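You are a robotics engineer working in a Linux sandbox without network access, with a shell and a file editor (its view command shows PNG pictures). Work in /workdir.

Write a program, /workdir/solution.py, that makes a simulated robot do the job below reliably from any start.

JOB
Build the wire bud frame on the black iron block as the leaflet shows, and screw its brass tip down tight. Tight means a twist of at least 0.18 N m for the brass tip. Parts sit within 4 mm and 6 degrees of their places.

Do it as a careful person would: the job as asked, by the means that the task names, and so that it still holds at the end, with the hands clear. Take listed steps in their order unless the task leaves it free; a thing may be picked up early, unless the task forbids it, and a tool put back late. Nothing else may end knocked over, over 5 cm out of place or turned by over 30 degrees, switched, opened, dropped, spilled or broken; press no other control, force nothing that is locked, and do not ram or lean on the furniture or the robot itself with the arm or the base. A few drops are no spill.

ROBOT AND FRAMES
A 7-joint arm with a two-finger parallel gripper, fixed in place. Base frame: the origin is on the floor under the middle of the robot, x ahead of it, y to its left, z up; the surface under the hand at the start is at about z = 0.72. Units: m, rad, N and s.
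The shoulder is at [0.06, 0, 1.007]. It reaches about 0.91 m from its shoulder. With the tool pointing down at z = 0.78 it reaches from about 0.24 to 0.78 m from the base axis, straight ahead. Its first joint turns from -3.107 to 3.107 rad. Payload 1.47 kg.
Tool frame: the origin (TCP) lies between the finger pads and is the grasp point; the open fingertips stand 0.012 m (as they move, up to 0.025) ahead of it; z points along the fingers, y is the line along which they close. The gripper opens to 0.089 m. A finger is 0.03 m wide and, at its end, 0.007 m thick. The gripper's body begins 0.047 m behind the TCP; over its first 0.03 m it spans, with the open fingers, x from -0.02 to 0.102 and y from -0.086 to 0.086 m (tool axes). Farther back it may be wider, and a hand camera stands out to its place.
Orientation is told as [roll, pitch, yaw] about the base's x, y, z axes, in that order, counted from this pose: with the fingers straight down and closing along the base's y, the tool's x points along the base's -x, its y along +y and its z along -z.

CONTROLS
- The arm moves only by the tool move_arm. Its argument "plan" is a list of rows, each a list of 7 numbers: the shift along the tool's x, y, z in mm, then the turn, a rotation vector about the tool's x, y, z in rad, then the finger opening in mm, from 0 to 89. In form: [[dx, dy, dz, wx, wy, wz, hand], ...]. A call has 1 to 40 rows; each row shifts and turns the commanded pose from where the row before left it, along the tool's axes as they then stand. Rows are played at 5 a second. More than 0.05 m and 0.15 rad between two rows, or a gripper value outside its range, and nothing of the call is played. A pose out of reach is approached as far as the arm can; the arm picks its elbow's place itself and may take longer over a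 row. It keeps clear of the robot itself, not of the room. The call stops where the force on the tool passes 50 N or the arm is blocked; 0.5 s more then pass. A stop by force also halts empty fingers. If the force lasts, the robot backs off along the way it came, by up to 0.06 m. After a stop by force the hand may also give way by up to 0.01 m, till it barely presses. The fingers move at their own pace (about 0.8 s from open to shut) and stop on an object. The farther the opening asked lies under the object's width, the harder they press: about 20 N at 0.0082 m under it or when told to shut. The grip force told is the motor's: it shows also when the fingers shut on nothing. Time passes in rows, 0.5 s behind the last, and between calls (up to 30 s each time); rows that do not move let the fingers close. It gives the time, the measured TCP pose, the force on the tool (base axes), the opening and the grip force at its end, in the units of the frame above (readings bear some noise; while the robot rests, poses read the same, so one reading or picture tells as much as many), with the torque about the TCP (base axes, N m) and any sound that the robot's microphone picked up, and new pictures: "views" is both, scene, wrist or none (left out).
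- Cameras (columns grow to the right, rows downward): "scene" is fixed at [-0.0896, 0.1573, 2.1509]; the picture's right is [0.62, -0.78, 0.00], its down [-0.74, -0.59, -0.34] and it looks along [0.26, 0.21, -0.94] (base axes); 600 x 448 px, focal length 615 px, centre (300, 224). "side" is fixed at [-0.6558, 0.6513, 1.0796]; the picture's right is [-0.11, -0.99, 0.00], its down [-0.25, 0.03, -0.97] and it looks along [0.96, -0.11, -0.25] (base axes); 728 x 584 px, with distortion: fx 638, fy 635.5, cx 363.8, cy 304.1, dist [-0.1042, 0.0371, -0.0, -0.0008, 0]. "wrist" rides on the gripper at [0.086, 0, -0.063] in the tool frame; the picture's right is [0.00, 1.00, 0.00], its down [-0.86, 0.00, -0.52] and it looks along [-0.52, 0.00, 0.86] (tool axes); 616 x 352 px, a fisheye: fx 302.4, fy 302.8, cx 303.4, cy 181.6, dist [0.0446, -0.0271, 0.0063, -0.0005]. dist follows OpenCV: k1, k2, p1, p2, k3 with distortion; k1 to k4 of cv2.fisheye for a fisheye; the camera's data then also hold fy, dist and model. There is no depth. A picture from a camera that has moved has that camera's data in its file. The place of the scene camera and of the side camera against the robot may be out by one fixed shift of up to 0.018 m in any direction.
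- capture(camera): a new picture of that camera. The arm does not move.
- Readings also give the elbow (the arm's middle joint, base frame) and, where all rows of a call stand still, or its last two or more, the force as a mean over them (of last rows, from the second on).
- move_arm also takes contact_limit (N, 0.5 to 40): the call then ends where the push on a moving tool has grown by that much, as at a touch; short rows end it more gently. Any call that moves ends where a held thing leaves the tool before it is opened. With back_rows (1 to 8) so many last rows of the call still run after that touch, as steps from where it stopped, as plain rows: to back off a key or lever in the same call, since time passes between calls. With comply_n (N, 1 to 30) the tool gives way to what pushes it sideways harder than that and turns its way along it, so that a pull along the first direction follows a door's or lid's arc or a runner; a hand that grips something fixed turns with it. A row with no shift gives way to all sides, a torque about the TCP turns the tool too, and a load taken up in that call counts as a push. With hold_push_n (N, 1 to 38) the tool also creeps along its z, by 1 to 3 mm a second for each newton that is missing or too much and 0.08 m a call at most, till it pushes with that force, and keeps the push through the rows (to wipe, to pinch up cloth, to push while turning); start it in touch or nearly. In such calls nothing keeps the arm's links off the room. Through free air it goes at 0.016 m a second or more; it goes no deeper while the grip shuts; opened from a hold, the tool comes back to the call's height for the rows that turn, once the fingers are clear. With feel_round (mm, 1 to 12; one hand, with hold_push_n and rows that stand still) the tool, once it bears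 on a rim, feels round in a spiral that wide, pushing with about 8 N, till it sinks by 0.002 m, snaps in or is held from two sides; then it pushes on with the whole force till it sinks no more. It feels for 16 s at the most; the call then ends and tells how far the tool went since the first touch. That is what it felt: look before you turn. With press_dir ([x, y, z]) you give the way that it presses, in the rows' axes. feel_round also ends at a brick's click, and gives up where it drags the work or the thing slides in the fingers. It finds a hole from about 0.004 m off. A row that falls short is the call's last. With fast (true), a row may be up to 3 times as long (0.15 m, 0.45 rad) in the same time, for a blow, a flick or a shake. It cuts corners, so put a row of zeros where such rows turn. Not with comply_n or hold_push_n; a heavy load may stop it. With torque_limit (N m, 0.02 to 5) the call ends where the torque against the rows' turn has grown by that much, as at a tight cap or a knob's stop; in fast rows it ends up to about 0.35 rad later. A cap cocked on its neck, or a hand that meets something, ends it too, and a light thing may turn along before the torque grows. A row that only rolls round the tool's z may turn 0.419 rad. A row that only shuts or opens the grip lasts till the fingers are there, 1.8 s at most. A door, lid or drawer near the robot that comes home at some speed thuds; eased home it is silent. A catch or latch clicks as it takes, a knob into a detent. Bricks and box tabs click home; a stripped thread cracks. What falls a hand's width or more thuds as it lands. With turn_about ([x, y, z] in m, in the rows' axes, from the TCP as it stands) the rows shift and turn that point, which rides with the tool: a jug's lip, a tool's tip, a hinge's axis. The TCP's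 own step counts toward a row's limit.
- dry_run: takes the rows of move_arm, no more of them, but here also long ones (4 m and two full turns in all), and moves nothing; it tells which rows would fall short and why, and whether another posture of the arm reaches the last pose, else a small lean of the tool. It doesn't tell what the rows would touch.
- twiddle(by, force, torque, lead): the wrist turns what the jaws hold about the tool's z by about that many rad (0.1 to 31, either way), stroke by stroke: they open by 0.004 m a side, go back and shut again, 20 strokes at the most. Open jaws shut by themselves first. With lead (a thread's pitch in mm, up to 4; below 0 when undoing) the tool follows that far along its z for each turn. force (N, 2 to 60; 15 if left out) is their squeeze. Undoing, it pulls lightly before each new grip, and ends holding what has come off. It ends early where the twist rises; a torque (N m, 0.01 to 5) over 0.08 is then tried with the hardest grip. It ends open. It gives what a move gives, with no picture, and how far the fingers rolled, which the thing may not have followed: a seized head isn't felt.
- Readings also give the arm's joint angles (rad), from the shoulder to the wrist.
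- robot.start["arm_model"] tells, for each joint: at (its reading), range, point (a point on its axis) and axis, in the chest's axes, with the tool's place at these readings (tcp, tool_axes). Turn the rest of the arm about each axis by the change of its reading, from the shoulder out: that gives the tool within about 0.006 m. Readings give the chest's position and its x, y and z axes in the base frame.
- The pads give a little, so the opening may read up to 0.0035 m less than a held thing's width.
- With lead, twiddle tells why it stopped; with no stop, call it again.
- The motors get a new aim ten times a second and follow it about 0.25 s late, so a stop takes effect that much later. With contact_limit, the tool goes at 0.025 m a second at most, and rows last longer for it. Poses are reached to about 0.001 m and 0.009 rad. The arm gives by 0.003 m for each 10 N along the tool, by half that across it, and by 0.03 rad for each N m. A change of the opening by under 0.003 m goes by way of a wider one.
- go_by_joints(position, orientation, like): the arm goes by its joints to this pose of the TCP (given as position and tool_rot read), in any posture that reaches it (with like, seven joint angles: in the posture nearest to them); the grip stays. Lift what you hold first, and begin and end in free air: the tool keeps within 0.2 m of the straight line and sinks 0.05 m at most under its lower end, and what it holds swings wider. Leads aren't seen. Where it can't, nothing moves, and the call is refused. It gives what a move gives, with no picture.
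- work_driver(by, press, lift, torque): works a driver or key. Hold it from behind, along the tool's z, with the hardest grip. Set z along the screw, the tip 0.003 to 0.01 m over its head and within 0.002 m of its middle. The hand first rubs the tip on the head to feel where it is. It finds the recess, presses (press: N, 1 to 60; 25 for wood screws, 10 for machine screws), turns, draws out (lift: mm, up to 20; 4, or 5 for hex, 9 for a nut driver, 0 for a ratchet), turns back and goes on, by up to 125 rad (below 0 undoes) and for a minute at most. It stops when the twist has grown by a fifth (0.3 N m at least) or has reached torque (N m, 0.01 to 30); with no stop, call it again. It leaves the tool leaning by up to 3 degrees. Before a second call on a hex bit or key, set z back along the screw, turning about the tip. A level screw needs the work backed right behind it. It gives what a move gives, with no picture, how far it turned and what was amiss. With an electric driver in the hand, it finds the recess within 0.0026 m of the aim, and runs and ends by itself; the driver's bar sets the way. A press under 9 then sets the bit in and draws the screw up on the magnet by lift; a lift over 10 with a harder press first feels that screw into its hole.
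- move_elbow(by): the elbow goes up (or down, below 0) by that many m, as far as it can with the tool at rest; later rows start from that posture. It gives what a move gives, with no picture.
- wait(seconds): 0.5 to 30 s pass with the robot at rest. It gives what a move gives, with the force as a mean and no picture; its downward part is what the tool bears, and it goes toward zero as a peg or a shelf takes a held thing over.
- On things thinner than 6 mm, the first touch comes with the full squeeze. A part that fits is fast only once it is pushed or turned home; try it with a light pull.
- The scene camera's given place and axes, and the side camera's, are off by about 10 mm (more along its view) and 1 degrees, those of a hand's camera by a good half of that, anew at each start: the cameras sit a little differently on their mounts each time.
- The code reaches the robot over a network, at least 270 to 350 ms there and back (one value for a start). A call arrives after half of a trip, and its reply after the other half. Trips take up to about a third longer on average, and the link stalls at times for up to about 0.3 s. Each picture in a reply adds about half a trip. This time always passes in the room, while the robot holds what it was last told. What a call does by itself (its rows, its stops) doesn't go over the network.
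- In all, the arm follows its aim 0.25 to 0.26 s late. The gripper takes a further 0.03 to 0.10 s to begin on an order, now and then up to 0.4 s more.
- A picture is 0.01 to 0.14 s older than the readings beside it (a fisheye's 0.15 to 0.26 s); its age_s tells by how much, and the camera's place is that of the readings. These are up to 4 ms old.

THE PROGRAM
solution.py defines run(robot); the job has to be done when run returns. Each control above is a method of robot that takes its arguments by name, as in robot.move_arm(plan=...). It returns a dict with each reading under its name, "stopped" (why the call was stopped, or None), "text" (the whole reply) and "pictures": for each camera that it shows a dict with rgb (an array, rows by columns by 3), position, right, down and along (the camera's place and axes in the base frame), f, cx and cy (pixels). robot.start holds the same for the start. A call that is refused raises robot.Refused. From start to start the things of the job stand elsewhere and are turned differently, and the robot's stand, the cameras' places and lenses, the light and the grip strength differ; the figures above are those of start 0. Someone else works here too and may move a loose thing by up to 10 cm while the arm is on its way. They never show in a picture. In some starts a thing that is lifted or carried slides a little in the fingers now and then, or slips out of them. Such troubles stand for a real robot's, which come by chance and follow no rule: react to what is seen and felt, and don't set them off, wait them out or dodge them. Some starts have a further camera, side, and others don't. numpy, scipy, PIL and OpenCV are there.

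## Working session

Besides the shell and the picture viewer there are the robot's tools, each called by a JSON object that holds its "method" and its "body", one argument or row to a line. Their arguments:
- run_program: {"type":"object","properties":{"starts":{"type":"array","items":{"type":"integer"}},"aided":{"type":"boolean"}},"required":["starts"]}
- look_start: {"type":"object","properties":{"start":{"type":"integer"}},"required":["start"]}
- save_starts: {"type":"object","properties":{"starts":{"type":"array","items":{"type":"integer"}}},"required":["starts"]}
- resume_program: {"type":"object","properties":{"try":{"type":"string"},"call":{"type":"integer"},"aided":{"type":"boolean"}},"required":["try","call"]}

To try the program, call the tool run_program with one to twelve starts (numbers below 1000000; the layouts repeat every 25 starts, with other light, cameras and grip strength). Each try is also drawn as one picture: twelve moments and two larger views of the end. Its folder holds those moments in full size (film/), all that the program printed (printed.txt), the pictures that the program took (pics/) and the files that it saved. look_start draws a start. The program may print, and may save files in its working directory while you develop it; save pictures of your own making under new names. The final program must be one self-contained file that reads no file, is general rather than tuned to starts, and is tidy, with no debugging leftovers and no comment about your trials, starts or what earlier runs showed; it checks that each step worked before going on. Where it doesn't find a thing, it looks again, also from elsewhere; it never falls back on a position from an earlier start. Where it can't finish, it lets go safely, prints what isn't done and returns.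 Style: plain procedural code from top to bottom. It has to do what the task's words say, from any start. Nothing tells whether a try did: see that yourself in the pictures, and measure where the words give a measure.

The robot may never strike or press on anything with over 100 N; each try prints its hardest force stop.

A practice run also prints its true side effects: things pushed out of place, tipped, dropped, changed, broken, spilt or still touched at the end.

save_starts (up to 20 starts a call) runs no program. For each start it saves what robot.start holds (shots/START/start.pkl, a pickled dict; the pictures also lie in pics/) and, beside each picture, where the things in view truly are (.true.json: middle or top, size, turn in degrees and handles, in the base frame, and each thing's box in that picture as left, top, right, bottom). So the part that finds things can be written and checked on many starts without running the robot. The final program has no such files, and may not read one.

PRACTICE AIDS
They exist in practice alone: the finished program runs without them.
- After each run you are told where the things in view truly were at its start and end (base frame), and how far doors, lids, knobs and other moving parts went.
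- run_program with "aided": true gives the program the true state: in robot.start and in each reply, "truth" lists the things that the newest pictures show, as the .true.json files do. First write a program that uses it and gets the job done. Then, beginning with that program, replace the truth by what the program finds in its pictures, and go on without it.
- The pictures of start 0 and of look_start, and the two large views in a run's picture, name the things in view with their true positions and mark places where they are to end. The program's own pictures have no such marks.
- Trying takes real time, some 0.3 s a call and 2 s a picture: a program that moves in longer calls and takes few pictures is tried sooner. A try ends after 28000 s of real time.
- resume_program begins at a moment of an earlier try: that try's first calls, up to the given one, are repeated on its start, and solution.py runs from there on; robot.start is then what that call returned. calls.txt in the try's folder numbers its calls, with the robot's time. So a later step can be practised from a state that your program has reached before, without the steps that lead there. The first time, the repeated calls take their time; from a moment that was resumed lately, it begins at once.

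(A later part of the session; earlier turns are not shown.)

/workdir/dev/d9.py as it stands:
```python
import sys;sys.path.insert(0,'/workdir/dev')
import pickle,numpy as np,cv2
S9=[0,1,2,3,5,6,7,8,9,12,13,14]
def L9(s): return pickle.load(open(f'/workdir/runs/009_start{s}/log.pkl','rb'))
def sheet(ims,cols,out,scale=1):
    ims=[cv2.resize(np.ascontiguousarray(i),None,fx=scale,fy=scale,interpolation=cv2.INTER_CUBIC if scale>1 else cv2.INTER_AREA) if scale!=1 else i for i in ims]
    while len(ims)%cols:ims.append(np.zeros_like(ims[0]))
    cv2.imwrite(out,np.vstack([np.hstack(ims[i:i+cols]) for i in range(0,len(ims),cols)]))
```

```bash
cd /workdir && cat src/i_room.py src/j_grip.py
```

```text
# ---------------------------------------------------------------- what is in the way

def table_yaw():
    return (S.boards[1][1] + S.boards[-1][1]) / 2


def on_table(outward, leftward):
    """The point of the table that lies so far from the block, away from the robot and to the left."""
    return at_height(S.block + outward * heading(table_yaw()) + leftward * heading(table_yaw() + np.pi / 2),
                     table_height())


def ground(points, margin=0.0):
    """The height of the table, the boards, the block or the leaflet within margin of each point."""
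    heights = BLOCK_HEIGHT * (np.linalg.norm((points - S.block)[..., :2], axis=-1) < BLOCK_RADIUS + margin)
    for side, (centre, yaw) in S.boards.items():
        outward, inward = (points - centre) @ heading(yaw), (points - centre) @ heading(yaw - side * np.pi / 2)
        boxes = ([((0, 0), BOARD_HALF, BOARD_HEIGHT)] + [(*rail, RAIL_HEIGHT) for rail in RAILS[side]]
                 + [(holder, HOLDER_HALF, HOLDER_HEIGHT) for holder in HOLDERS])
        for middle, half, height in boxes:
            beyond = np.maximum(np.abs(outward - middle[0]) - half[0], np.abs(inward - middle[1]) - half[1])
            heights = np.maximum(heights, height * (beyond < margin))
    edge, yaw = S.leaflet
    behind, aside = (points - edge) @ heading(yaw) + margin, (points - edge) @ heading(yaw + np.pi / 2)
    under = (np.abs(aside) < LEAFLET_HALF + margin) & (behind < LEAFLET_DEPTH + 2 * margin)
    return table_height() + np.maximum(heights, under * np.minimum(behind * LEAFLET_SLOPE, LEAFLET_HEIGHT))


def standing(stand):
    """The pose of a rib that stands upright in a slot or a holder."""
    axes = turn(UP * stand.yaw)
    return stand.foot - axes @ RIB_FOOT, axes


def obstacles(but, stands=None):
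    """Points on the rod, on the standing ribs and on all parts but one."""
    rod = S.block + np.linspace(0, ROD_HEIGHT, 30)[:, None, None] * UP + circle(0.004, 0.0, 3)
    ribs = [placed(*standing(stand), RIB.points) for stand in (S.slots + S.holders if stands is None else stands)
            if stand.filled]
    parts = [placed(*S.poses[part.name], part.points) for part in PARTS if part is not but and part.name in S.poses]
    return np.vstack([*rod, *ribs, *parts])


def fingertip(opening):
    """How far the fingers' ends stand ahead of the TCP; they swing on links 55 mm long."""
    return (55 * np.sqrt(1 - ((opening - 18) / 110) ** 2) - 30.5) * MM


def hand_boxes(openings):
    """For each opening, boxes round one half of the hand: four on the finger, knuckle, body, camera, wrist."""
    side, end = openings / 2, fingertip(openings) / MM
    boxes = [(-15, side, end - 17, 15, side + 7, end), (-15, side, end - 42, 15, side + 13, end - 17),
             (-15, side, end - 58, 15, side + 20, end - 42), (-15, side, -47, 15, side + 34, end - 58),
             (-13, 0, -90, 13, np.maximum(52, side + 42), -47), (-22, 0, -90, 22, 40, -47),
             (22, 0, -100, 110, 20, -54), (-45, 0, -290, 45, 50, -90)]
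    return np.stack([np.stack(np.broadcast_arrays(side, *box)[1:], -1) for box in boxes], 1) * MM


def box_points(boxes):
    """Points on each of the hand's boxes and on its mirror image."""
    parts = np.stack(np.meshgrid(np.linspace(0, 1, 5), (0, 1), (0, 1)), -1).reshape(-1, 3)
    points = boxes[..., None, :3] * (1 - parts) + boxes[..., None, 3:] * parts
    return np.concatenate([points, points * [1, -1, 1]], -2)


def crowding(room, wanted):
    """The cost of having less room than is wanted; from BLOCKED on there is none."""
    return 3 * (1 - room / wanted).clip(0, 1) ** 2 + (room < 0) * (BLOCKED - 2000 * room)


def cost_of_points(points, places, axes, openings):
    """For each tool pose, the cost of the hand's and the forearm's nearness to some points."""
    local = (points - places[:, None]) @ axes
    local[..., 1] = np.abs(local[..., 1])
    costs = np.zeros(len(places))
    for box, wanted in zip(hand_boxes(openings).swapaxes(0, 1), HAND_ROOM):
        beyond = np.maximum(box[:, None, :3] - local, local - box[:, None, 3:])
        room = np.maximum(np.maximum(beyond[..., 0], beyond[..., 1]), beyond[..., 2]).min(1)
        costs += crowding(room - 1.5 * MM, wanted)
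    return costs + crowding(cKDTree(points).query(forearm(places, axes))[0].min(1) - FOREARM_RADIUS, 0.02)


def cost_of_ground(places, axes, openings):
    """For each tool pose, the cost of the hand's and the forearm's nearness to the ground."""
    costs = np.zeros(len(places))
    for box, wanted in zip(box_points(hand_boxes(openings)).swapaxes(0, 1), HAND_ROOM):
        points = placed(places, axes, box)
        room = [(points[..., 2] - ground(points, margin)).min(1) for margin in (0.2 * wanted, wanted)]
        costs += crowding(np.minimum(room[0], room[1].clip(0.3 * wanted)), wanted)
    arm = forearm(places, axes)
    return costs + crowding((arm[..., 2] - ground(arm, 0.04)).min(1) - FOREARM_RADIUS, 0.02)


def forearm(places, axes):
    """Points along the forearm for each tool pose, with the elbow up."""
    arm = places - SHOULDER
    across = unit(arm - axes[..., 2] * (arm * axes[..., 2]).sum(-1, keepdims=True))
    wrist = arm - 0.247 * axes[..., 2] - 0.076 * across
    reach = np.linalg.norm(wrist, axis=-1, keepdims=True)
    rise = np.arccos(np.clip((reach ** 2 + 0.351 ** 2 - 0.298 ** 2) / (2 * 0.351 * reach), -1, 1))
    upward = unit(UP - wrist * wrist[:, 2:] / reach ** 2)
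    toward_elbow = np.sin(rise) * upward - np.cos(rise) * wrist / reach
    return SHOULDER + wrist[:, None] + np.linspace(0, 0.3, 7)[:, None] * toward_elbow[:, None]


def cost_of_posture(places, axes):
    """For each tool pose, the cost of a stretched arm, a twisted wrist and a long turn to get there."""
    costs = crowding(0.647 - stretch(places, axes), 0.012)
    for index, pose in enumerate(zip(places, axes)):
        lean, roll = lean_and_roll(*pose)
        inward = lean @ heading(bearing(pose[0]) + np.pi / 2)
        costs[index] += (0.3 * abs(roll) + 5 * max(0.0, abs(roll) - 2.4) + 30 * max(0.0, inward - 0.5)
                         + 0.5 * np.linalg.norm(turn_of(S.pose[1].T @ pose[1])))
    return costs


def hindrance(places, axes, opening, points, heights=(0.03, 0.07, 0.14)):
    """For each tool pose, the cost of coming down to it from these heights, past the ground and the points."""
    points = points[np.linalg.norm(level(places.mean(0)) - points * [1, 1, 0], axis=1) < 0.5]
    stages = [(places, axes)]
    for height in heights:
        stages.append(map(np.array, zip(*(within_reach(*pose, 0.645) for pose in zip(places + height * UP, axes)))))
    openings = np.broadcast_to(opening, len(places))
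    costs = [cost_of_ground(*stage, openings) + cost_of_points(points, *stage, openings) for stage in map(tuple, stages)]
    return np.max(costs, 0) + cost_of_posture(places, axes)


def cheapest(costs, further):
    """The lowest total cost among some choices, and its index; further gives the rest of the cost for some indices."""
    best, order = (np.inf, 0), np.argsort(costs)
    for batch in np.split(order, np.arange(60, len(order), 60))[:25]:
        if costs[batch[0]] >= best[0]:
            break
        totals = costs[batch] + further(batch)
        best = min(best, (totals.min(), batch[totals.argmin()]))
    return best


# ---------------------------------------------------------------- finding a part

def refit(pictures, part, pose):
    """Refines the pose of a round part; it counts as lying flat if that fits about as well."""
    tilt = min(0.12, 0.003 / part.radius)
    free = fit_resting(pictures, part, pose, [0.002] * 3, [tilt, tilt, 0.0])
    resting = at_height(free[1][0], ground(free[1][0] + circle(part.radius - 0.002, 0.0, 72)).max() + part.half)
    flat = fit_part(pictures, part, (resting, np.eye(3)), [0.002, 0.002, 0.0003], [0.0] * 3, rounds=8)
    note('refit', part.name, free[0], flat[0], 'tilt', np.degrees(angle_between(free[1][1][:, 2], UP)), (free[1][0] - flat[1][0]) * 1000)
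    return flat[1] if flat[0] > 0.95 * free[0] else free[1]


def two_views(target, part, distance=0.33):
    """Takes two pictures of a place from well apart, along lines of sight that little stands in."""
    yaws = span(2.4, 0.4)
    poses = [viewpoint(target, distance, bearing(target) + yaw, 0.5, clear_height()) for yaw in yaws]
    sights = np.array([unit(place + axes @ CAMERA_AT - target) for place, axes in poses])
    offsets = obstacles(part) - target
    along = offsets @ sights.T
    aside = np.sqrt(np.abs((offsets ** 2).sum(1, keepdims=True) - along ** 2))
    costs = 0.1 * ((aside < 0.03) & (along > 0.03)).sum(0) + 0.2 * np.abs(yaws)
    pairs = costs[:, None] + costs + 10 * (0.85 - np.arccos((sights @ sights.T).clip(-1, 1))).clip(0)
    pair = sorted(np.unravel_index(pairs.argmin(), pairs.shape), key=lambda index: -np.trace(S.pose[1].T @ poses[index][1]))
    return [look_from(poses[index]) for index in pair]


def confirm(part, place, half):
    """Looks closely for a part near a place, and notes its pose. Gives the pictures, or None if it is not there."""
    S.tag = 'stereo'
    pictures = two_views(place, part)
    score, pose = spot_round_part(pictures, part, place, half)
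    note('stereo', part.name, score, place * 1000, pose and pose[0] * 1000, pose and pose[1][:, 2])
    if score < part.match:
        return None
    S.poses[part.name] = refit(pictures, part, pose)
    return pictures


def on_frame(part):
    """Looks for a part on the frame, and notes its pose. Gives the pictures, or None if it is not there."""
    seat = S.block + part.seat * UP
    S.tag = 'check'
    pictures = [look_from(viewpoint(seat, 0.26, bearing(seat) + yaw, 0.55, S.block[2] + 0.30)) for yaw in (0.9, -0.9)]
    tilt = min(0.06, 0.004 / part.radius)
    fits = [fit_part(pictures, part, (seat, np.eye(3)), [0.002, 0.002, 0.004], [tilt, tilt, 0.0])]
    if fits[0][0] < 0.95 * part.match:
        fits += [fit_part(pictures, part, (seat + 0.015 * UP, axes_about(unit(UP + 0.25 * aside))), [0.005] * 3,
                          [0.1, 0.1, 0.0]) for aside in circle(1.0, 0.0, 6)[1:]]
    score, pose = best_of(fits)
    note('onframe', part.name, score, (pose[0] - seat) * 1000, np.degrees(angle_between(pose[1][:, 2], UP)))
    if score < (0.83 if pose is fits[0][1] else 1.0) * part.match:
        return None
    S.poses[part.name] = pose
    return pictures


def find_part(part):
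    """Looks for a part where it was last seen, then all along the table, and notes its pose. Gives the pictures."""
    rise()
    S.opening = 10.0
    last = S.poses.pop(part.name, (None,))[0]
    places, pictures = [(on_table(outward, leftward), yaw) for outward, leftward, yaw in TABLE_SWEEP], None
    if last is not None:
        if np.linalg.norm(level(last - S.block)) < BLOCK_RADIUS:
            pictures = on_frame(part)
        last = at_height(last, table_height() + 0.02)
        pictures = pictures or confirm(part, last, part.radius + 0.11)
        places = [(last, 0.0)] + sorted(places, key=lambda place: np.linalg.norm(place[0] - last))
    for place, yaw in places * 2:
        if pictures:
            return pictures
        S.tag = 'search'
        picture = look_from(viewpoint(place, 0.38, bearing(place) + yaw, 0.45, clear_height()))
        score, pose = spot_round_part([picture], part, place, 0.33)
        note('search', part.name, score, pose and pose[0] * 1000)
        if score > 0.9 * part.match:
            pictures = confirm(part, pose[0], part.radius + 0.05)
    raise Unfinished(f"the {part.name} was not found")


# ---------------------------------------------------------------- choosing a grip

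def pinched(part):
    """Whether a part is too wide to span, and is taken by its rim."""
    return part is BAND or part is LARGE_HOOP


def open_for(width):
    return min(89.0, width + 22.0)


def can_stand(lean):
    """Whether the hand clears the table when it stands up a part that it holds with this lean."""
    return -0.55 < lean < 1.25


def grip_choices(part, centre, axis):
    """Ways to take a round part: the point between the pads, square tool axes, a lean from these, and its cost."""
    first = unit(np.cross(axis, UP if axis[2] < 0.999 else heading(table_yaw())))
    for angle in np.arange(36) * np.pi / 18:
        closing = turn(axis * angle) @ first
        square = np.stack([np.cross(closing, -axis), closing, -axis], 1)
        if not pinched(part):
            for lean in span(3.1, 0.1):
                off = abs(lean - (0.5 if part is SMALL_HOOP else 0.0))
                yield centre, square, lean, 5 * off + (off > 0.05) + 8 * (not can_stand(lean))
            continue
        for side in (-1, 1):
            for outward in (0.0,) if part is BAND else (0.0, 0.25, 0.5):
                awkward = 4 * abs(outward - 0.3 * (part is LARGE_HOOP)) + side * closing @ heading(bearing(centre))
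                for lean in span(0.6, 0.2):
                    yield (centre + side * part.radius * closing, square @ turn([side * outward, 0, 0]), lean,
                           1 + awkward + 6 * abs(lean))


def lowest_gap(places, axes, width):
    """For each tool pose, the least room under the fingertips while they shut from open to this width."""
    tips = box_points(hand_boxes(np.array([width, (width + open_for(width)) / 2, open_for(width)])))[:, 0]
    tips = placed(places, axes, tips.reshape(-1, 3))
    return (tips[..., 2] - ground(tips, 0.003)).min(1)


def cost_of_hold(lines, places, axes, width):
    """For each tool pose, the cost of pads that cover little of the line of points that they are to bear on."""
    local = (lines - places[:, None]) @ axes
    within = np.minimum(fingertip(width) - local[..., 2], 0.013 - np.abs(local[..., 0]))
    hold = (within / 0.005).clip(0, 1).mean(1)
    return 12 * (1 - hold) ** 2 + BLOCKED * (hold < 0.15) + 20 * np.abs(local[..., 0].mean(1))


def plan_grip(part, pose):
    """The cost and the tool pose of the best grip on a round part, with the hand clear of everything else."""
    choices = [(*choice, shift) for choice in grip_choices(part, pose[0], pose[1][:, 2])
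               if (choice[1] @ [np.sin(choice[2]), 0, np.cos(choice[2])])[2] < -0.45 for shift in span(0.015, 0.005)]
    points, squares, leans, costs, shifts = (np.array(column) for column in zip(*choices))
    axes = squares @ turn(leans[:, None] * [0, 1, 0])
    corners = points - part.reach * squares[..., 2] + shifts[:, None] * squares[..., 0]
    places = corners + np.where(leans < 0, -0.015, 0.015)[:, None] * axes[..., 0] - fingertip(part.width) * axes[..., 2]
    lines = points[:, None] - np.linspace(*part.side, 5)[:, None] * squares[:, None, :, 2]
    under = lowest_gap(places, axes, part.width)
    clear, touching = (places + (room - under).clip(0)[:, None] * UP for room in (2.5 * MM, 0.3 * MM))
    holds = np.array([cost_of_hold(lines, clear, axes, part.width), cost_of_hold(lines, touching, axes, part.width) + 2])
    places = np.where(holds.argmin(0)[:, None], touching, clear)
    costs += holds.min(0) + BLOCKED * (stretch(places, axes) > 0.647)
    others = obstacles(part)
    cost, best = cheapest(costs, lambda some: hindrance(places[some], axes[some], open_for(part.width), others))
    note('plan', part.name, 'cost', cost, costs[best], 'gap', lowest_gap(places[best:best + 1], axes[best:best + 1], part.width) * 1000, 'lean', leans[best], np.linalg.norm(lean_and_roll(places[best], axes[best])[0]), 'roll', lean_and_roll(places[best], axes[best])[1])
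    return cost, (places[best], axes[best])


# ---------------------------------------------------------------- picking a part up

def hover(pose, height):
    """Goes to a height over a pose, from above unless the tool is nearly there, and takes a picture."""
    place, axes = within_reach(pose[0] + height * UP, pose[1], 0.645)
    if np.linalg.norm(level(place - S.pose[0])) > 0.03 or np.linalg.norm(turn_of(S.pose[1].T @ axes)) > 0.3:
        rise()
        play(arc(S.pose, within_reach(at_height(place, max(place[2], clear_height() + 0.02)), pose[1])))
        elbow_up()
    play(carry(np.zeros(3), [place], pose[1], limit=0.645), still=3, views="wrist")
    return wrist_picture()


def approach(part, pictures, refine, plan):
    """Comes down over a part, looking on the way. Gives the tool pose of the grip, or None if the part has gone."""
    cost, grip = plan()
    for height in (0.13, 0.05, 0.05, 0.05):
        if cost >= BLOCKED:
            raise Unfinished(f"the {part.name} lies where the hand cannot take it")
        S.tag = 'hover'
        pictures = pictures + [hover(grip, height)]
        centre, axes = S.poses[part.name] = refine(pictures)
        newest = match(pictures[-1:], part, centre[None], axes[None])[0]
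        note('hover', part.name, newest, centre * 1000, axes[:, 2])
        if newest < 0.35:
            return None
        before, (cost, grip) = grip, plan()
        if height < 0.1 and np.linalg.norm(turn_of(before[1].T @ grip[1])) < 0.2 and cost < BLOCKED:
            return grip
    hover(grip, 0.05)
    return grip


def close_on(grip, width):
    """Goes down to a grip, feeling for the ground where that is near, and shuts the fingers. True if they hold."""
    place, axes = grip
    shallow = lowest_gap(place[None], axes[None], width)[0] < 2 * MM
    S.tag = 'reach'
    play(carry(np.zeros(3), [place + 0.035 * UP], axes, limit=0.645))
    play(carry(np.zeros(3), [place + 0.003 * shallow * UP], axes, limit=0.648), contact_limit=4.0)
    if shallow and not S.reply["stopped"]:
        touch_down(0.010)
    if shallow and S.reply["stopped"]:
        growth = (fingertip(width) - fingertip(S.opening)) * -axes[2, 2]
        note('touch', (reading()[0] - place) * 1000, np.array(S.reply['wrist_force']))
        move(S.pose[0] + (max(growth, 0.0) + 0.3 * MM) * UP)
    if np.linalg.norm(reading()[0] - place) > 0.005:
        note('MISSED', (reading()[0] - place) * 1000, S.reply['stopped'])
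        return False
    S.tag = 'shut'
    fingers(max(0.0, width - 12), 3, views="wrist")
    note('shut', gap(), np.array(S.reply['wrist_force']), (reading()[0] - place) * 1000)
    if abs(gap() - width) < 3.3:
        return True
    fingers(open_for(width))
    return False


def pick(part):
    """Finds a round part and grips it; gives its pose in the tool's axes."""
    for _ in range(6):
        pictures = find_part(part)
        S.opening = open_for(part.width)
        grip = approach(part, pictures, lambda pictures: refit(pictures, part, S.poses[part.name]),
                        lambda: plan_grip(part, S.poses[part.name]))
        if grip and close_on(grip, part.width):
            centre, axes = S.poses.pop(part.name)
            middle, axis = in_tool(centre), reading()[1].T @ axes[:, 2]
            if not pinched(part):
                middle[1], axis[1] = 0.0, 0.0
            return middle, axes_about(unit(axis))
    raise Unfinished(f"the {part.name} could not be gripped")


# ---------------------------------------------------------------- holding a part

class Lost(Exception):
    """The part has left the fingers."""


def pinch_point(part, held):
    """The point of a held ring that lies between the pads."""
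    return min(placed(*held, circle(part.radius, max(part.wires), 360)),
               key=lambda point: np.linalg.norm(point - [0.0, 0.0, 0.015]))


def see_held(part, held):
    """Checks that the part is still in the fingers, and measures in the newest picture how it sits there now."""
    if abs(gap() - part.width) > 3.3:
        raise Lost
    place, axes = reading()
    pivot, shifts = np.array([0.0, 0.0, 0.015]), [0.003, 0.0003, 0.003]
    if pinched(part):
        pivot, shifts, tilts = pinch_point(part, held), [0.004, 0.001, 0.003], [0.06, 0.04, 0.0]
        swings = [(np.sign(held[0][1]) * angle, 0, 0) for angle in np.arange(0.0, 1.5, 0.2)]
    else:
        tilts = [0.005, 0.01 if part is TIP else 0.07, 0.0]
        swings = [(0, angle, 0) for angle in ((0.0, 0.3, -0.3, 0.6, -0.6) if part is SMALL_HOOP else (0.0,))]
    pictures, fits = [wrist_picture()], []
    for guess in (swung(held, pivot, swing) for swing in swings):
        score, pose = fit_part(pictures, part, (place + axes @ guess[0], axes @ guess[1]), shifts, tilts,
                               (place + axes @ pivot, axes))
        fits.append((score - 0.06 * bool(fits), pose))
    score, (centre, turned) = best_of(fits)
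    note('held', part.name, score, fits[0][0], 'moved', (in_tool(centre) - held[0]) * 1000, np.degrees(np.cross(held[1][:, 2], axes.T @ turned[:, 2])), gap())
    return (in_tool(centre), axes.T @ turned) if score > 0.3 else held


def levelled(held, yaw):
    """Tool axes that hold a part's axis upright, with the fingers closing along yaw."""
    axis = held[1][:, 2]
    closing = unit(np.array([0.0, 1.0, 0.0]) - axis[1] * axis)
    return turn(UP * yaw) @ np.stack([closing, np.cross(axis, closing), axis])


def lift(part, held, toward):
    """Lifts the held part and carries it toward a place, short of the frame. Gives how it then sits in the fingers."""
    middle, start = held[0], where(held[0])
    away = level((start if np.linalg.norm(level(toward - S.block)) < 0.1 else toward) - S.block)
    stop = at_height(S.block + unit(away) * min(np.linalg.norm(away), 0.21), clear_height() + 0.007)
    S.tag = 'carry'
    poses = line(S.pose, holding(middle, start + 0.03 * UP, S.pose[1], 0.645), 0.01)
    poses += carry(middle, [at_height(start, stop[2])], S.pose[1], poses[-1], 0.645)
    poses += arc(poses[-1], holding(middle, stop, S.pose[1]))
    play(poses, still=3, views="wrist")
    return see_held(part, held)


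def bring(part, held, place, axes):
    """Carries the lifted part over everything and lowers it to a place. Gives how it then sits in the fingers."""
    S.tag = 'bring'
    poses = arc(S.pose, holding(held[0], at_height(place, max(place[2], clear_height() + 0.007)), axes))
    play(poses + carry(held[0], [place], axes, poses[-1], 0.645), still=3, views="wrist")
    return see_held(part, held)


def let_go(part, held):
    """Opens the fingers, draws them up and away, and notes where the part was left."""
    S.tag = 'release'
    S.poses[part.name] = where(held[0]), reading()[1] @ held[1]
    fingers(min(89.0, part.width + 12), 3)
    move(S.pose[0] + 0.03 * unit(UP - S.pose[1][:, 2]), step=0.015)
    rise()
```

```bash
cd /workdir && cat src/k_steps.py src/l_ribs.py src/m_fallen.py src/z_run.py src/f_prong.py dev/dbg.py dev/xb.py
```

```text
# ---------------------------------------------------------------- putting a part down to take it anew

def plan_setting(part, held, places, attitudes, heights=(0.03, 0.07, 0.14)):
    """The cheapest way to hold a part at one of the places with one of the tool's axes: cost, place and axes."""
    spots, axes = (np.array(column) for column in zip(*((place, axes) for place in places for axes in attitudes)))
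    others = obstacles(part)
    crowded = [crowding(np.linalg.norm((others - place)[:, :2], axis=1).min() - part.radius, 0.03) * (len(places) > 1)
               for place in places]
    pointing = (axes @ held[1][:, 2] * heading(bearing(S.block))).sum(1)
    costs = np.repeat(crowded, len(attitudes)) + 3 * (1 + pointing)
    cost, best = cheapest(costs, lambda some: hindrance(spots[some] - axes[some] @ held[0], axes[some],
                                                        min(89.0, part.width + 12), others, heights))
    note('setting', part.name, cost, spots[best] * 1000, 'roll', lean_and_roll(spots[best], axes[best])[1])
    return cost, spots[best], axes[best]


def all_round(axes, count=24):
    return [turn(UP * 2 * np.pi * step / count) @ axes for step in range(count)]


def put_back_ring(ring, held):
    """Lays a ring on its own place on the board. One that hangs askew is set down on its low edge and hinged flat."""
    pivot, way = np.array([0.0, 0.0, 0.015]), np.array([0.0, 1.0, 0.0])
    if pinched(ring):
        pivot, way = pinch_point(ring, held), np.array([1.0, 0.0, 0.0])
    flat = swung(held, pivot, way * np.arctan2(np.cross(UP, held[1][:, 2]) @ way, -held[1][2, 2]))
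    _, home, axes = plan_setting(ring, flat, [at_home(ring)[0]], all_round(levelled(flat, table_yaw()), 4))
    low = min(placed(*held, ring.points), key=lambda point: (axes @ point)[2])
    hinge = home + axes @ (flat[1] @ held[1].T @ (low - held[0]))
    bring(ring, held, hinge + axes @ (held[0] - low) + 0.012 * UP, axes)
    S.tag = 'hinge'
    first, last = axes @ (pivot - low), home + axes @ (pivot - flat[0]) - hinge
    steps = [(hinge + unit(first + (last - first) * share) * np.linalg.norm(first) - axes @ pivot + 0.002 * UP, axes)
             for share in np.linspace(0, 1, 12)]
    play(steps + [(steps[-1][0] - 0.004 * UP, axes)], contact_limit=6.0)
    let_go(ring, flat)


def put_down(part, held):
    """Puts the cup or the tip on a free part of a board: standing if the grip allows, else on its side."""
    lean = np.arctan2(held[1][0, 2], -held[1][2, 2])
    attitude, height = levelled(held, 0.0), part.half
    if not can_stand(lean):
        attitude, height = upright(0.0) @ turn([0, lean - np.sign(lean) * np.pi / 2, 0]), part.radius
    _, spot, axes = plan_setting(part, held, [on_board(*spot) + height * UP for spot in FREE_SPOTS], all_round(attitude))
    held = bring(part, held, spot + 0.015 * UP, axes)
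    S.tag = 'putdown'
    move(S.pose[0] - (where(held[0])[2] - spot[2] + 0.006) * UP, contact_limit=2.0)
    note('putdown', lean, (where(held[0]) - spot) * 1000)
    let_go(part, held)


# ---------------------------------------------------------------- band, hoops, cup and tip

def seat_of(part):
    return S.block + part.seat * UP


def seated(part):
    """Looks at the frame and tells whether a part sits in its place."""
    if not on_frame(part):
        return False
    centre, axes = S.poses[part.name]
    return np.linalg.norm(centre - seat_of(part)) < 0.005 and abs(axes[2, 2]) > np.cos(0.07 + 0.001 / part.radius)


def lower_ring(ring, held, yaw):
    """Lowers a ring over the frame onto its prongs and lets it go. False if it does not go down."""
    seat = seat_of(ring)
    for _ in range(3):
        top = S.pose
        S.tag = 'lower'
        play(carry(held[0], [at_height(seat, where(held[0])[2]), seat + 0.07 * UP], levelled(held, yaw)), still=2)
        aim(held[0], seat)
        move(S.pose[0] + (seat[2] - 0.001 - where(held[0])[2]) * UP, contact_limit=2.5, views="wrist")
        note('lowered', ring.name, (where(held[0]) - seat) * 1000, S.reply['stopped'] is not None, gap())
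        if abs(gap() - ring.width) > 3.3:
            raise Lost
        if where(held[0])[2] < seat[2] + 0.012:
            let_go(ring, held)
            return True
        play(carry(np.zeros(3), [at_height(S.pose[0], top[0][2])], S.pose[1]), still=3, views="wrist")
        held = see_held(ring, held)
    return False


def onto_stud(part, held, yaw, depth):
    """Lowers a part over the stud until its middle is no more than depth over its seat. Gives how it then is held."""
    seat = seat_of(part)
    for attempt, (across, along) in enumerate(STUD_PROBES):
        if attempt % 4 == 0:
            play(carry(held[0], [seat + (depth + 0.012) * UP], levelled(held, yaw), limit=0.64), still=2)
        S.tag = 'stud'
        aim(held[0], seat + (across * heading(yaw) + along * heading(yaw + np.pi / 2)) * MM)
        top = S.pose[0]
        miss = where(held[0]) - seat
        move(top + (seat[2] - 0.004 - where(held[0])[2]) * UP, contact_limit=4.0, views="wrist")
        note('stud', part.name, across, along, miss[:2] * 1000, where(held[0])[2] * 1000, gap())
        if abs(gap() - part.width) > 3.3:
            raise Lost
        if where(held[0])[2] < seat[2] + depth:
            return held
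        move(top, still=2, views="wrist")
        if attempt % 4 == 3:
            held = see_held(part, held)
    return None


def screw_down():
    """Turns the tip until it is tight. True if the twist was reached."""
    for _ in range(4):
        S.tag = 'screw'
        S.reply = S.robot.twiddle(by=20.0, force=15.0, torque=TWIST, lead=THREAD_PITCH)
        S.pose, S.opening = reading(), gap()
        note('twiddle', S.reply['text'].splitlines()[-3:], S.pose[0] * 1000)
        if "rose to the torque" in S.reply["text"]:
            return True
    return False


def fit_on_frame(part, held):
    """Sets the lifted part in its place. False, with the part still held, if that cannot be done with this grip."""
    seat = seat_of(part)
    yaws = [bearing(seat) - np.pi / 2] if part is TIP else S.yaw + (np.arange(8) + 0.5) * np.pi / 4
    cost, _, axes = plan_setting(part, held, [seat], [levelled(held, yaw) for yaw in yaws], (0.03,))
    if (cost >= BLOCKED and part is not BAND) or angle_between(held[1][:, 2], -UP) > (0.05 if part is TIP else 0.85):
        return False
    yaw = angle_of(axes[:, 1])
    held = bring(part, held, S.block + (ROD_HEIGHT + 0.012 + max(part.half, 0.016 * (part in RINGS))) * UP, axes)
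    if part in RINGS:
        return angle_between(held[1][:, 2], -UP) < 0.95 and lower_ring(part, held, yaw)
    held = onto_stud(part, held, yaw, 0.009 if part is TIP else 0.007)
    if held is None:
        return False
    S.tight = part is TIP and screw_down()
    let_go(part, held)
    return True


def set_part(part):
    """Takes a ring, the cup or the tip to its place on the frame, trying anew where it is lost or badly held."""
    for _ in range(8):
        held = pick(part)
        try:
            held = lift(part, held, S.block)
            if not fit_on_frame(part, held):
                rise()
                (put_back_ring if part in RINGS else put_down)(part, held)
            elif seated(part) and (part is not TIP or S.tight):
                return
        except Lost:
            note('LOST', part.name, S.reply['text'].splitlines()[-1][:60], S.reply['position'])
            S.poses[part.name] = where(held[0]), np.eye(3)
    raise Unfinished(f"the {part.name} is not in its place")


# ---------------------------------------------------------------- the ribs

def on_rib(foot, axes, offsets):
    """A point of a rib, given its foot and the axes of a tool that would grip it squarely."""
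    return foot + offsets[0] * axes[:, 0] - offsets[1] * axes[:, 2]


def rib_tilt(stand, doubt):
    """Looks at a slot or a holder; gives how far the rib in it tilts outward, or None if there is none."""
    axes = upright(stand.yaw)
    pictures = [look_from(within_reach(at_height(on_rib(stand.foot, axes, RIB_GRIP), clear_height()), axes))]
    expected = on_rib(stand.foot, axes, RIB_PRONG)
    seen, contrast = prong_end(pictures[0], expected + 0.003 * axes[:, 0], axes[:, 0], axes[:, 1], 0.012, 0.006)
    note('look', (seen - expected) @ axes * 1000, contrast)
    tilt = float((seen - expected) @ axes[:, 0] / 0.062)
    if contrast > 0.85 and not doubt:
        return tilt
    pose = standing(stand)
    S.tag = 'doubt'
    ways = [bearing(pose[0]) + wrap(stand.yaw + side - bearing(pose[0])) for side in (0.9, -0.9)]
    pictures = [look_from(viewpoint(pose[0], 0.3, way, 0.7, clear_height())) for way in ways]
    score, found = best_of(fit_part(pictures, RIB, swung(pose, stand.foot, guess * pose[1][:, 1]), [0.001] * 3,
                                    [0.03, 0.03, 0.05], (stand.foot, pose[1])) for guess in (0.0, 0.08, 0.16))
    note('doubt', score, np.degrees(turn_of(pose[1].T @ found[1])))
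    return float(found[1][:, 2] @ pose[1][:, 0]) if score > RIB.match else None


def grip_rib(foot, axes):
    """Comes down over a standing rib and shuts the fingers on it."""
    S.opening = 28.0
    place = on_rib(foot, axes, RIB_GRIP)
    play(arc(S.pose, within_reach(at_height(place, clear_height()), axes)))
    elbow_up()
    S.tag = 'down'
    if not play(carry(np.zeros(3), [place], axes, limit=0.642)):
        return False
    S.tag = 'closed'
    fingers(0.0, 3, views="wrist")
    return 1.5 < gap() < 5.0


def let_go_of_rib():
    fingers(16.0, 2)
    rise()


def stands_upright(stand, doubt=False):
    """Checks that a rib stands in a slot or a holder, and rights it if it is wedged. False if it is not there."""
    axes = upright(stand.yaw)
    for _ in range(4):
        S.tag = 'over'
        tilt = rib_tilt(stand, doubt)
        stand.filled = tilt is not None
        if tilt is None or abs(tilt) < 0.045:
            return stand.filled
        if grip_rib(stand.foot, turn(heading(stand.yaw + np.pi / 2) * tilt) @ axes):
            S.tag = 'right'
            play(line(S.pose, within_reach(on_rib(stand.foot, axes, RIB_GRIP), axes, 0.642), 0.006))
        let_go_of_rib()
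    raise Unfinished("a rib does not stand upright")


def held_prong():
    """Where the held rib's lowest prong ends, along the tool's x; None if it is not seen."""
    place, axes = reading()
    expected = place + axes @ np.array([RIB_PRONG[0] - RIB_GRIP[0], 0.0, RIB_GRIP[1] - RIB_PRONG[1]])
    seen, contrast = prong_end(wrist_picture(), expected, axes[:, 0], axes[:, 1], 0.014, 0.002)
    note('prong', (in_tool(seen) - in_tool(expected)) * 1000, contrast)
    return in_tool(seen)[0] if contrast > 0.6 else None


def carry_rib(foot, stand):
    """Lifts the gripped rib and brings it just over a slot or a holder, a little outward of it."""
    beside = stand.foot + stand.depth * UP + 0.025 * heading(stand.yaw)
    high = S.block[2] + RIB_HEIGHT + 0.011
    S.tag = 'lift'
    poses = line(S.pose, (S.pose[0] + 0.024 * UP, S.pose[1]), 0.008)
    poses += carry(foot, [at_height(where(foot), high)], S.pose[1], poses[-1])
    poses += arc(poses[-1], holding(foot, at_height(beside, high), upright(stand.yaw)))
    poses += carry(foot, [beside + 0.016 * UP], upright(stand.yaw), poses[-1], 0.64)
    if not play(poses, still=3, views="wrist") or gap() < 1.0:
        raise Lost


def push_home(foot, stand, least_gap):
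    """Lowers the rib's foot onto a slot, and home if it goes in. Gives how deep it first got."""
    mouth = stand.foot[2] + stand.depth
    S.tag = 'push'
    move(S.pose[0] - (where(foot)[2] - stand.foot[2] + 0.004) * UP, contact_limit=3.0)
    depth = mouth - where(foot)[2]
    if gap() < least_gap:
        raise Lost
    if 0.005 < depth < stand.depth - 0.003:
        move(S.pose[0] - (stand.depth - depth) * UP, contact_limit=6.0)
    return depth


def insert_rib(foot, slid, stand):
    """Feels for the slot with the rib's foot and pushes it home.

    slid is how far the prong has been seen to shift outward in the fingers.
    """
    outward, aside = heading(stand.yaw), heading(stand.yaw + np.pi / 2)
    sag = 0.0
    for along, across in SLOT_PROBES:
        shift = 1.6 * (slid - 0.26 * sag) * (abs(slid) > 0.7 * MM) + along * MM
        point = foot + [shift, 0.0, sag]
        axes = turn(aside * max(0.0, shift - 0.002) / RIB_GRIP[1]) @ upright(stand.yaw)
        target = stand.foot + stand.depth * UP + across * MM * aside
        S.tag = 'aim'
        play(carry(point, [target + (0.005 if sag else 0.012) * UP], axes, limit=0.643), still=2)
        aim(point, target, outward)
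        miss = target - where(point)
        depth = push_home(foot, stand, 1.0)
        note('probe', along, across, 'slid', slid * 1000, 'shift', shift * 1000, 'miss', np.array([miss @ outward, miss @ aside]) * 1000, 'depth', depth * 1000, gap())
        if depth > 0.005:
            return
        sag = max(0.1 * MM, 0.5 * MM - depth)
        S.tag = 'back'
        move(S.pose[0] + 0.005 * UP)
    raise Unfinished("a rib does not go into its slot")


def move_rib(source, target):
    """Takes the rib from one slot or holder to another. Where it falls on the way, that is noted."""
    for attempt in range(4):
        if not stands_upright(source, attempt > 0):
            break
        S.fallen = source.foot
        if grip_rib(source.foot, upright(source.yaw)):
            foot, before = in_tool(source.foot) * [1, 0, 1], held_prong()
            try:
                carry_rib(foot, target)
                now = held_prong()
                insert_rib(foot, 0.0 if before is None or now is None else now - before, target)
            except Lost:
                note('LOST', S.reply['text'].splitlines()[-1][:50], S.reply['position'], [(t['centre'], t['tilt']) for t in S.reply.get('truth') or [] if t['name'] == 'wire rib' and t['tilt'] > 2])
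                S.fallen = where(foot)
            else:
                S.tag = 'open'
                source.filled, S.fallen = False, target.foot
                let_go_of_rib()
                stands_upright(target)
                return
        let_go_of_rib()
    else:
        raise Unfinished("a rib could not be carried to its slot")


def set_ribs():
    """Fills the slots from the far side to the near one, each from the next holder on its own side."""
    for _ in range(24):
        if sum(stand.filled for stand in S.slots + S.holders) < len(S.slots):
            recover_rib()
        empty = [index for index, slot in enumerate(S.slots) if not slot.filled]
        if not empty:
            return
        full = [index for index, holder in enumerate(S.holders) if holder.filled]
        if full:
            move_rib(S.holders[min(full, key=lambda index: ((index - empty[0]) % 2, index))], S.slots[empty[0]])
    raise Unfinished("not all ribs stand in their slots")


def recover_rib():
    raise Unfinished("a rib has fallen")


# ---------------------------------------------------------------- the job

def find_small_parts():
    """Makes sure that the places of the cup and the tip are known, so that the hand can keep clear of them."""
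    for part in (CUP, TIP):
        if part.name not in S.poses:
            find_part(part)


def run(robot):
    S.robot, S.reply, S.opening, S.mount, S.poses = robot, robot.start, 89.0, np.zeros(6), {}
    S.pose = reading()
    shape_parts()
    try:
        survey()
        lay_out()
        set_ribs()
        find_small_parts()
        for part in PARTS:
            set_part(part)
        print("done")
    except Unfinished as trouble:
        note('UNFINISHED', trouble)
        print("Not done:", trouble)

# ---------------------------------------------------------------- seeing a rib

def prong_end(picture, expected, outward, aside, length, width):
    """Where a rib's lowest prong, seen end-on from above, ends: the point at the expected height, and its contrast.

    The end is sought within length of the expected point along outward, and within width along aside.
    """
    step = 0.25 * MM
    along, across = span(length + 0.007, step), span(width + 0.003, step)
    points = expected + along[:, None, None] * outward + across[None, :, None] * aside
    colours = ndimage.gaussian_filter(np.nan_to_num(sample(picture, points)), (0, 1.5, 0))
    colours = np.sqrt(colours + 10)
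    left, middle, right = colours[:, :-24], colours[:, 12:-12], colours[:, 24:]
    wire = np.minimum(np.linalg.norm(middle - left, axis=2), np.linalg.norm(middle - right, axis=2))
    seen = ramp(wire, 0.4, 1.6)
    total = np.cumsum(seen, 0)
    score = ((total[28:-28] - total[:-56]) - (total[56:] - total[28:-28])) / 28
    score += 0.02 * ndimage.uniform_filter1d(wire, 28, 0)[14:-42]
    row, column = np.unravel_index(score.argmax(), score.shape)
    profile = wire[row + 16:row + 41, column]
    inside = np.median(profile[2:9])
    end = along[row + 22] + step * (ramp(profile[6:], 0.3 * inside, 0.7 * inside).sum() - 0.5)
    weight = np.clip(wire[row + 14:row + 26].mean(0) - 0.5 * inside, 0, None)[max(column - 8, 0):column + 9] + 1e-9
    offset = weight @ across[12:-12][max(column - 8, 0):column + 9] / weight.sum()
    return expected + end * outward + offset * aside, float(score[row, column])


import pickle as _pk
class Rec:
    def __init__(s, robot):
        s.r = robot; s.start = robot.start; s.Refused = robot.Refused; s.log = []; s.notes = []
    def __getattr__(s, n):
        f = getattr(s.r, n)
        def g(**kw):
            r = f(**kw); d = dict(r); d['call'] = (n, kw); d['tag'] = getattr(S, 'tag', None)
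            import sys
            fr = sys._getframe(1); st = []
            while fr and fr.f_code.co_name != 'run' and len(st) < 8:
                st.append(fr.f_code.co_name); fr = fr.f_back
            d['stack'] = st
            d['state'] = {k: _cp.deepcopy(v) for k, v in vars(S).items() if k not in ('robot', 'reply')}
            s.log.append(d); return r
        return g
import copy as _cp
def note(*a):
    S.robot.notes.append(f"[{len(S.robot.log)}|{S.reply['time_s']:.0f}] " + ' '.join(np.array2string(x, precision=2, suppress_small=True) if isinstance(x, np.ndarray) else f'{x:.3f}' if isinstance(x, float) else str(x) for x in a))
_run = run
def run(robot):
    R = Rec(robot)
    try:
        _run(R)
    except Exception:
        import traceback; t = traceback.format_exc(); R.notes.append(t); print(t[-400:])
    _pk.dump(R.log, open('log.pkl', 'wb')); open('notes.txt', 'w').write('\n'.join(R.notes) + '\n')

def T(name):
    return next((t for t in S.reply.get('truth') or [] if t['name']==name),None)
def tn(tag,*names):
    S.tag=tag
    note(tag,np.array(S.reply['position'])*1000,'gap',gap(),'F',np.array(S.reply['wrist_force']),S.reply['stopped'],*[(np.round((np.array(T(n)["centre"])-at_height(S.block,0))*1000,1).tolist(),T(n)['tilt']) if T(n) else None for n in names])
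def begin(robot):
    S.robot, S.reply, S.opening, S.mount, S.poses = robot, robot.start, 89.0, np.zeros(6), {}
    S.pose = reading()
    shape_parts(); survey(); lay_out()
```

View /workdir/start0/pics/000_side.png

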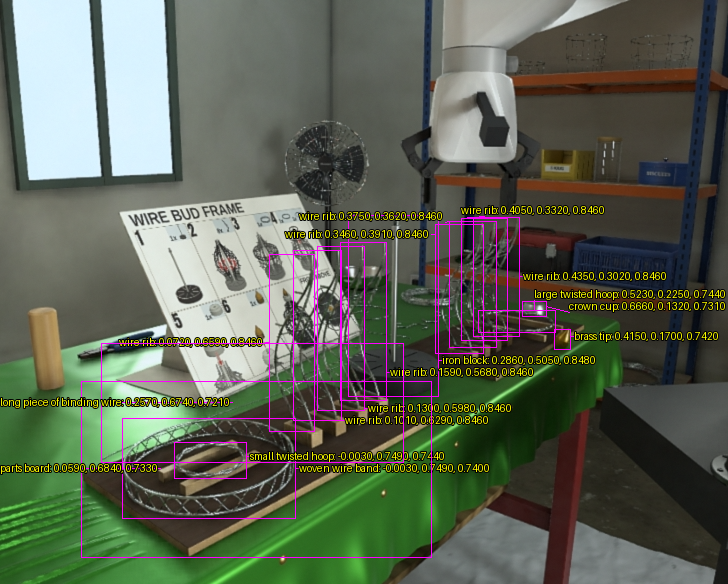

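```bash
cd /workdir && ls runs | awk -F_ '{print $1}' | uniq -c | tr '\n' ' '; cat dev/lib.py dev/u7.py dev/u1.py; cat dev/r1.py | head -60; cat dev/r3.py
```

```text
      1 003       1 004       1 005       1 006       1 007       1 008      12 009       4 010       8 011      12 012       1 013       1 014       1 015       1 016       8 017       8 018       8 019       1 020       1 021       3 022 import sys,time,glob,pickle;sys.path.insert(0,'/workdir/dev')
from d9 import *
for f in sorted(glob.glob('/workdir/src/*.py')):exec(compile(open(f).read(),f,'exec'))
np.set_printoptions(precision=2,suppress=True,linewidth=200)
def load(n,s): return pickle.load(open(f'/workdir/runs/{n:03d}_start{s}/log.pkl','rb'))
def rd(r): S.reply=r; return reading()
def tru(r,name,near=None):
    T=[t for t in (r.get('truth') or []) if t['name']==name]
    if near is not None:T.sort(key=lambda t:np.linalg.norm(np.array(t['centre'][:2])-near[:2]))
    return T[0] if T else None
def bgr(p): return np.ascontiguousarray(p['rgb'][...,::-1])
def note(*a): pass
def pic(r): S.reply=r; return wrist_picture()
shape_parts()
exec(open('dev/lib.py').read())
L=load(int(sys.argv[1]),int(sys.argv[2]));a,b=int(sys.argv[3]),int(sys.argv[4])
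for i,r in list(enumerate(L))[a:b]:
    o=[]
    for n in sys.argv[5:]:
        t=tru(r,n)
        if t and r.get('pictures'):o.append((np.round(np.array(t['centre'])*1000).astype(int).tolist(),t['tilt']))
    print(i,r['tag'],r['call'][0][:4],len(r['call'][1].get('plan',[])),np.round(np.array(r['position'])*1000,1),np.array(r['wrist_force']),'g%.1f'%(r['finger_gap']*1000),(r['stopped'] or '')[10:45],o,*[l for l in r['text'].splitlines() if 'heard' in l])
exec(open('dev/lib.py').read())
def note(*a): print(' '.join(np.array2string(x, precision=2, suppress_small=True) if isinstance(x, np.ndarray) else f'{x:.3f}' if isinstance(x, (float,np.floating)) else str(x) for x in a))
def setup(L):
    i=min(30,len(L)-1);vars(S).update(L[i]['state']);S.poses={}
    ps=[pic(r) for r in L[:12] if r.get('pictures') and r['tag'] is None]
    sc,S.leaflet=spot_leaflet(ps);lay_out()
    S.pose=within_reach(at_height(S.block,1.05),upright(bearing(S.block)))
if __name__=='__main__':
  L=load(17,int(sys.argv[1]));setup(L)
  for st in S.slots: st.filled=True
  for st in S.holders: st.filled=False
  for part,nm in ((CUP,'crown cup'),(TIP,'brass tip')):
    t=[tru(r,nm) for r in L if tru(r,nm)][0];S.poses[part.name]=(np.array(t['centre']),np.eye(3));print(nm,t['tilt'])
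  for part in PARTS:
    t0=time.time();cost,grip=plan_grip(part,S.poses[part.name])
    c,R=S.poses.pop(part.name);held=(grip[1].T@(c-grip[0]),grip[1].T@R)
    seat=seat_of(part)
    yaws = [bearing(seat) - np.pi / 2] if part is TIP else S.yaw + (np.arange(8) + 0.5) * np.pi / 4
    plan_setting(part, held, [seat], [levelled(held, yaw) for yaw in yaws], (0.03,))
    S.poses[part.name]=(seat,np.eye(3));print('   %.1fs'%(time.time()-t0),held[0]*1000)
exec(open('dev/lib.py').read())
import warnings;warnings.simplefilter('ignore')
OUT=np.array([(15,24),(29,49),(40.5,74),(42,86),(41.5,96),(38,112),(31.5,128),(25,140),(13,156),(2,169),(-11,185),(-19,196),(-25,207),(-28,216),(-28.5,234)])
INN=np.array([(-14.5,24),(5,64),(14,94),(8,124),(-5,154),(-21,186),(-29.5,215)])
def samp(lines,step):
    P=[];T=[]
    for l in lines:
        for a,b in zip(l,l[1:]):
            n=max(1,int(round(np.linalg.norm(b-a)/step)))
            for k in range(n):P.append(a+(b-a)*(k+.5)/n);T.append(unit(b-a))
    f=lambda A:np.insert(np.array(A),1,0,axis=1)
    return f(P)*MM,f(T)
P,T=samp([OUT,INN,np.array([(41,75),(54,75)]),np.array([(25,140.5),(37.5,140.5)]),np.array([(-12,186),(1,186)])],7)
MID=np.array([0.01275,0,0.117]);P=P-MID
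def rmatch(p,c,R,w=1.0):
    pts=c[:,None]+np.einsum('nij,kj->nki',R,P);tan=np.einsum('nij,kj->nki',R,T)
    ac=unit(np.cross(tan,pts-camera(p)[0]));cl=(0.0018+1.2*pixel_size(p,c))*w
    l,m,r=(sample(p,pts+ac*o,'tone') for o in(-cl,0,cl))
    con=np.minimum(np.linalg.norm(m-l,axis=-1),np.linalg.norm(m-r,axis=-1))
    return np.where(np.isnan(con),.2,np.tanh(con/2.0)).mean(1)
def fit(ps,c,R,sp,rounds=14,n0=1500):
    rnd=np.random.default_rng(0)
    def poses(t):
        s=np.clip(t,-3,3)*sp;return c+s[:,:3],Rotation.from_rotvec(s[:,3:]).as_matrix()@R
    mean,sc,best=np.zeros(6),np.eye(6),np.zeros((1,6))
    for n in [n0]+[200]*rounds:
        t=np.vstack([best,rnd.multivariate_normal(mean,sc,n)]);s=np.mean([rmatch(p,*poses(t)) for p in ps],0)
        ld=t[np.argsort(-s)[:20]];w=np.linspace(2,.1,20)/21;sc=.25*sc+.75*np.cov(ld.T,aweights=w);mean,best=w@ld,ld[:1]
    cc,RR=poses(best);return s.max(),cc[0],RR[0]
rr,zz=np.meshgrid(np.arange(-40,65,.25)*MM,np.arange(245,-5,-.25)*MM)
A=[];GT={}
for s,i in((1,20),(1,31),(3,38),(4,46),(4,77),(5,19),(5,40),(9,49),(9,82),(11,70),(10,45),(7,55),(7,66)):
    L=load(18,s);vars(S).update(L[i]['state']);ps=[pic(L[j]) for j in range(i,i+3)]
    t=[t for t in L[i-1]['truth'] if t['name']=='wire rib' and t['tilt']>7 and np.linalg.norm(np.array(t['centre'][:2])-S.drop[:2])<.28][0]
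    c=np.array(t['centre']);cand=[]
    Rs=Rotation.random(60000,random_state=1).as_matrix()
    Rs=Rs[np.abs(np.degrees(np.arccos(Rs[:,2,2]))-t['tilt'])<2]
    Rs=np.concatenate([Rotation.from_rotvec(np.arange(120)[:,None]*np.pi/60*UP).as_matrix()@turn([0,np.radians(t['tilt']),0])@turn(UP*a) for a in np.arange(24)*np.pi/12])
    sc=np.mean([rmatch(p,np.tile(c,(len(Rs),1)),Rs) for p in ps],0)
    best=max((fit(ps,c,Rs[k],np.array([.001]*3+[.03,.03,.03]),10,400) for k in np.argsort(-sc)[:4]),key=lambda f:f[0])
    best=fit(ps,best[1],best[2],np.array([.001]*3+[.03,.03,.01]))
    print(s,i,round(best[0],2),(best[1]-c)*1000,t['tilt'],np.degrees(np.arccos(best[2][2,2])).round(1),best[2][:,1])
    GT[s,i]=best[1:]
    if t['tilt']>80:
        for p in ps:A.append(sample(p,best[1]+((rr-MID[0])[...,None]*best[2][:,0]+(zz-MID[2])[...,None]*best[2][:,2])))
pickle.dump(GT,open('dev/ribgt.pkl','wb'))
med=np.nanmean(np.array(A),0)
im=np.ascontiguousarray(np.clip(np.nan_to_num(med)*2,0,255).astype(np.uint8)[...,::-1]);im2=im.copy()
for z in range(0,245,10):cv2.putText(im,str(z),(0,int((245-z)*4)),0,.4,(0,255,255));cv2.line(im,(25,int((245-z)*4)),(35,int((245-z)*4)),(0,255,255))
for x in range(-30,65,10):cv2.putText(im,str(x),(int((x+40)*4),12),0,.4,(0,255,255));cv2.line(im,(int((x+40)*4),0),(int((x+40)*4),20),(0,255,255))
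for q in (P+MID)*1000:cv2.circle(im2,(int((q[0]+40)*4),int((245-q[2])*4)),2,(0,0,255),-1)
sheet([im,im2],2,'v/a.png')
exec(open('dev/lib.py').read())
def note(*a): print(*a,end=' ')
GT=pickle.load(open('dev/ribgt.pkl','rb'))
def setup(L,i):
    vars(S).update(L[i]['state'])
    ps=[pic(r) for r in L[:12] if r.get('pictures') and r['tag'] is None]
    sc,S.leaflet=spot_leaflet(ps);lay_out()
    seen={}
    T=[t for t in L[i]['truth']+L[i-1]['truth']+L[i-2]['truth'] if t['name']=='wire rib' and t['tilt']<7]
    for st in S.slots+S.holders: st.filled=any(np.linalg.norm(np.array(t['centre'][:2])-standing(st)[0][:2])<.015 for t in T)
    return sc
if __name__=='__main__':
  for (s,i),(c,R) in list(GT.items())[int(sys.argv[1])::2]:
    L=load(18,s);sc=setup(L,i-1);t=[tru(r,'leaflet') for r in L[:12] if tru(r,'leaflet')][0];y=np.radians(t['yaw']+90)
    print(s,i,'leaf %.2f'%sc,((S.leaflet[0]-np.array(t['centre'])+.0965*heading(y))@turn(UP*y))[:2]*1000,round(np.degrees(wrap(S.leaflet[1]-y))),end=' ')
    ps=[pic(L[j]) for j in range(i-3,i)];t0=time.time()
    sc,pose=spot_rib(ps,S.drop,0.3)
    c=c+R@np.array([-.00095,0,-.007])
    print('-> %.2f true %.2f'%(sc,fit_part(ps,RIB,(c,R),[.001]*3,[.01]*3,rounds=4)[0]),(pose[0]-c)*1000,round(np.degrees(np.linalg.norm(turn_of(R.T@pose[1]))),1),'%.0fs'%(time.time()-t0))
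```

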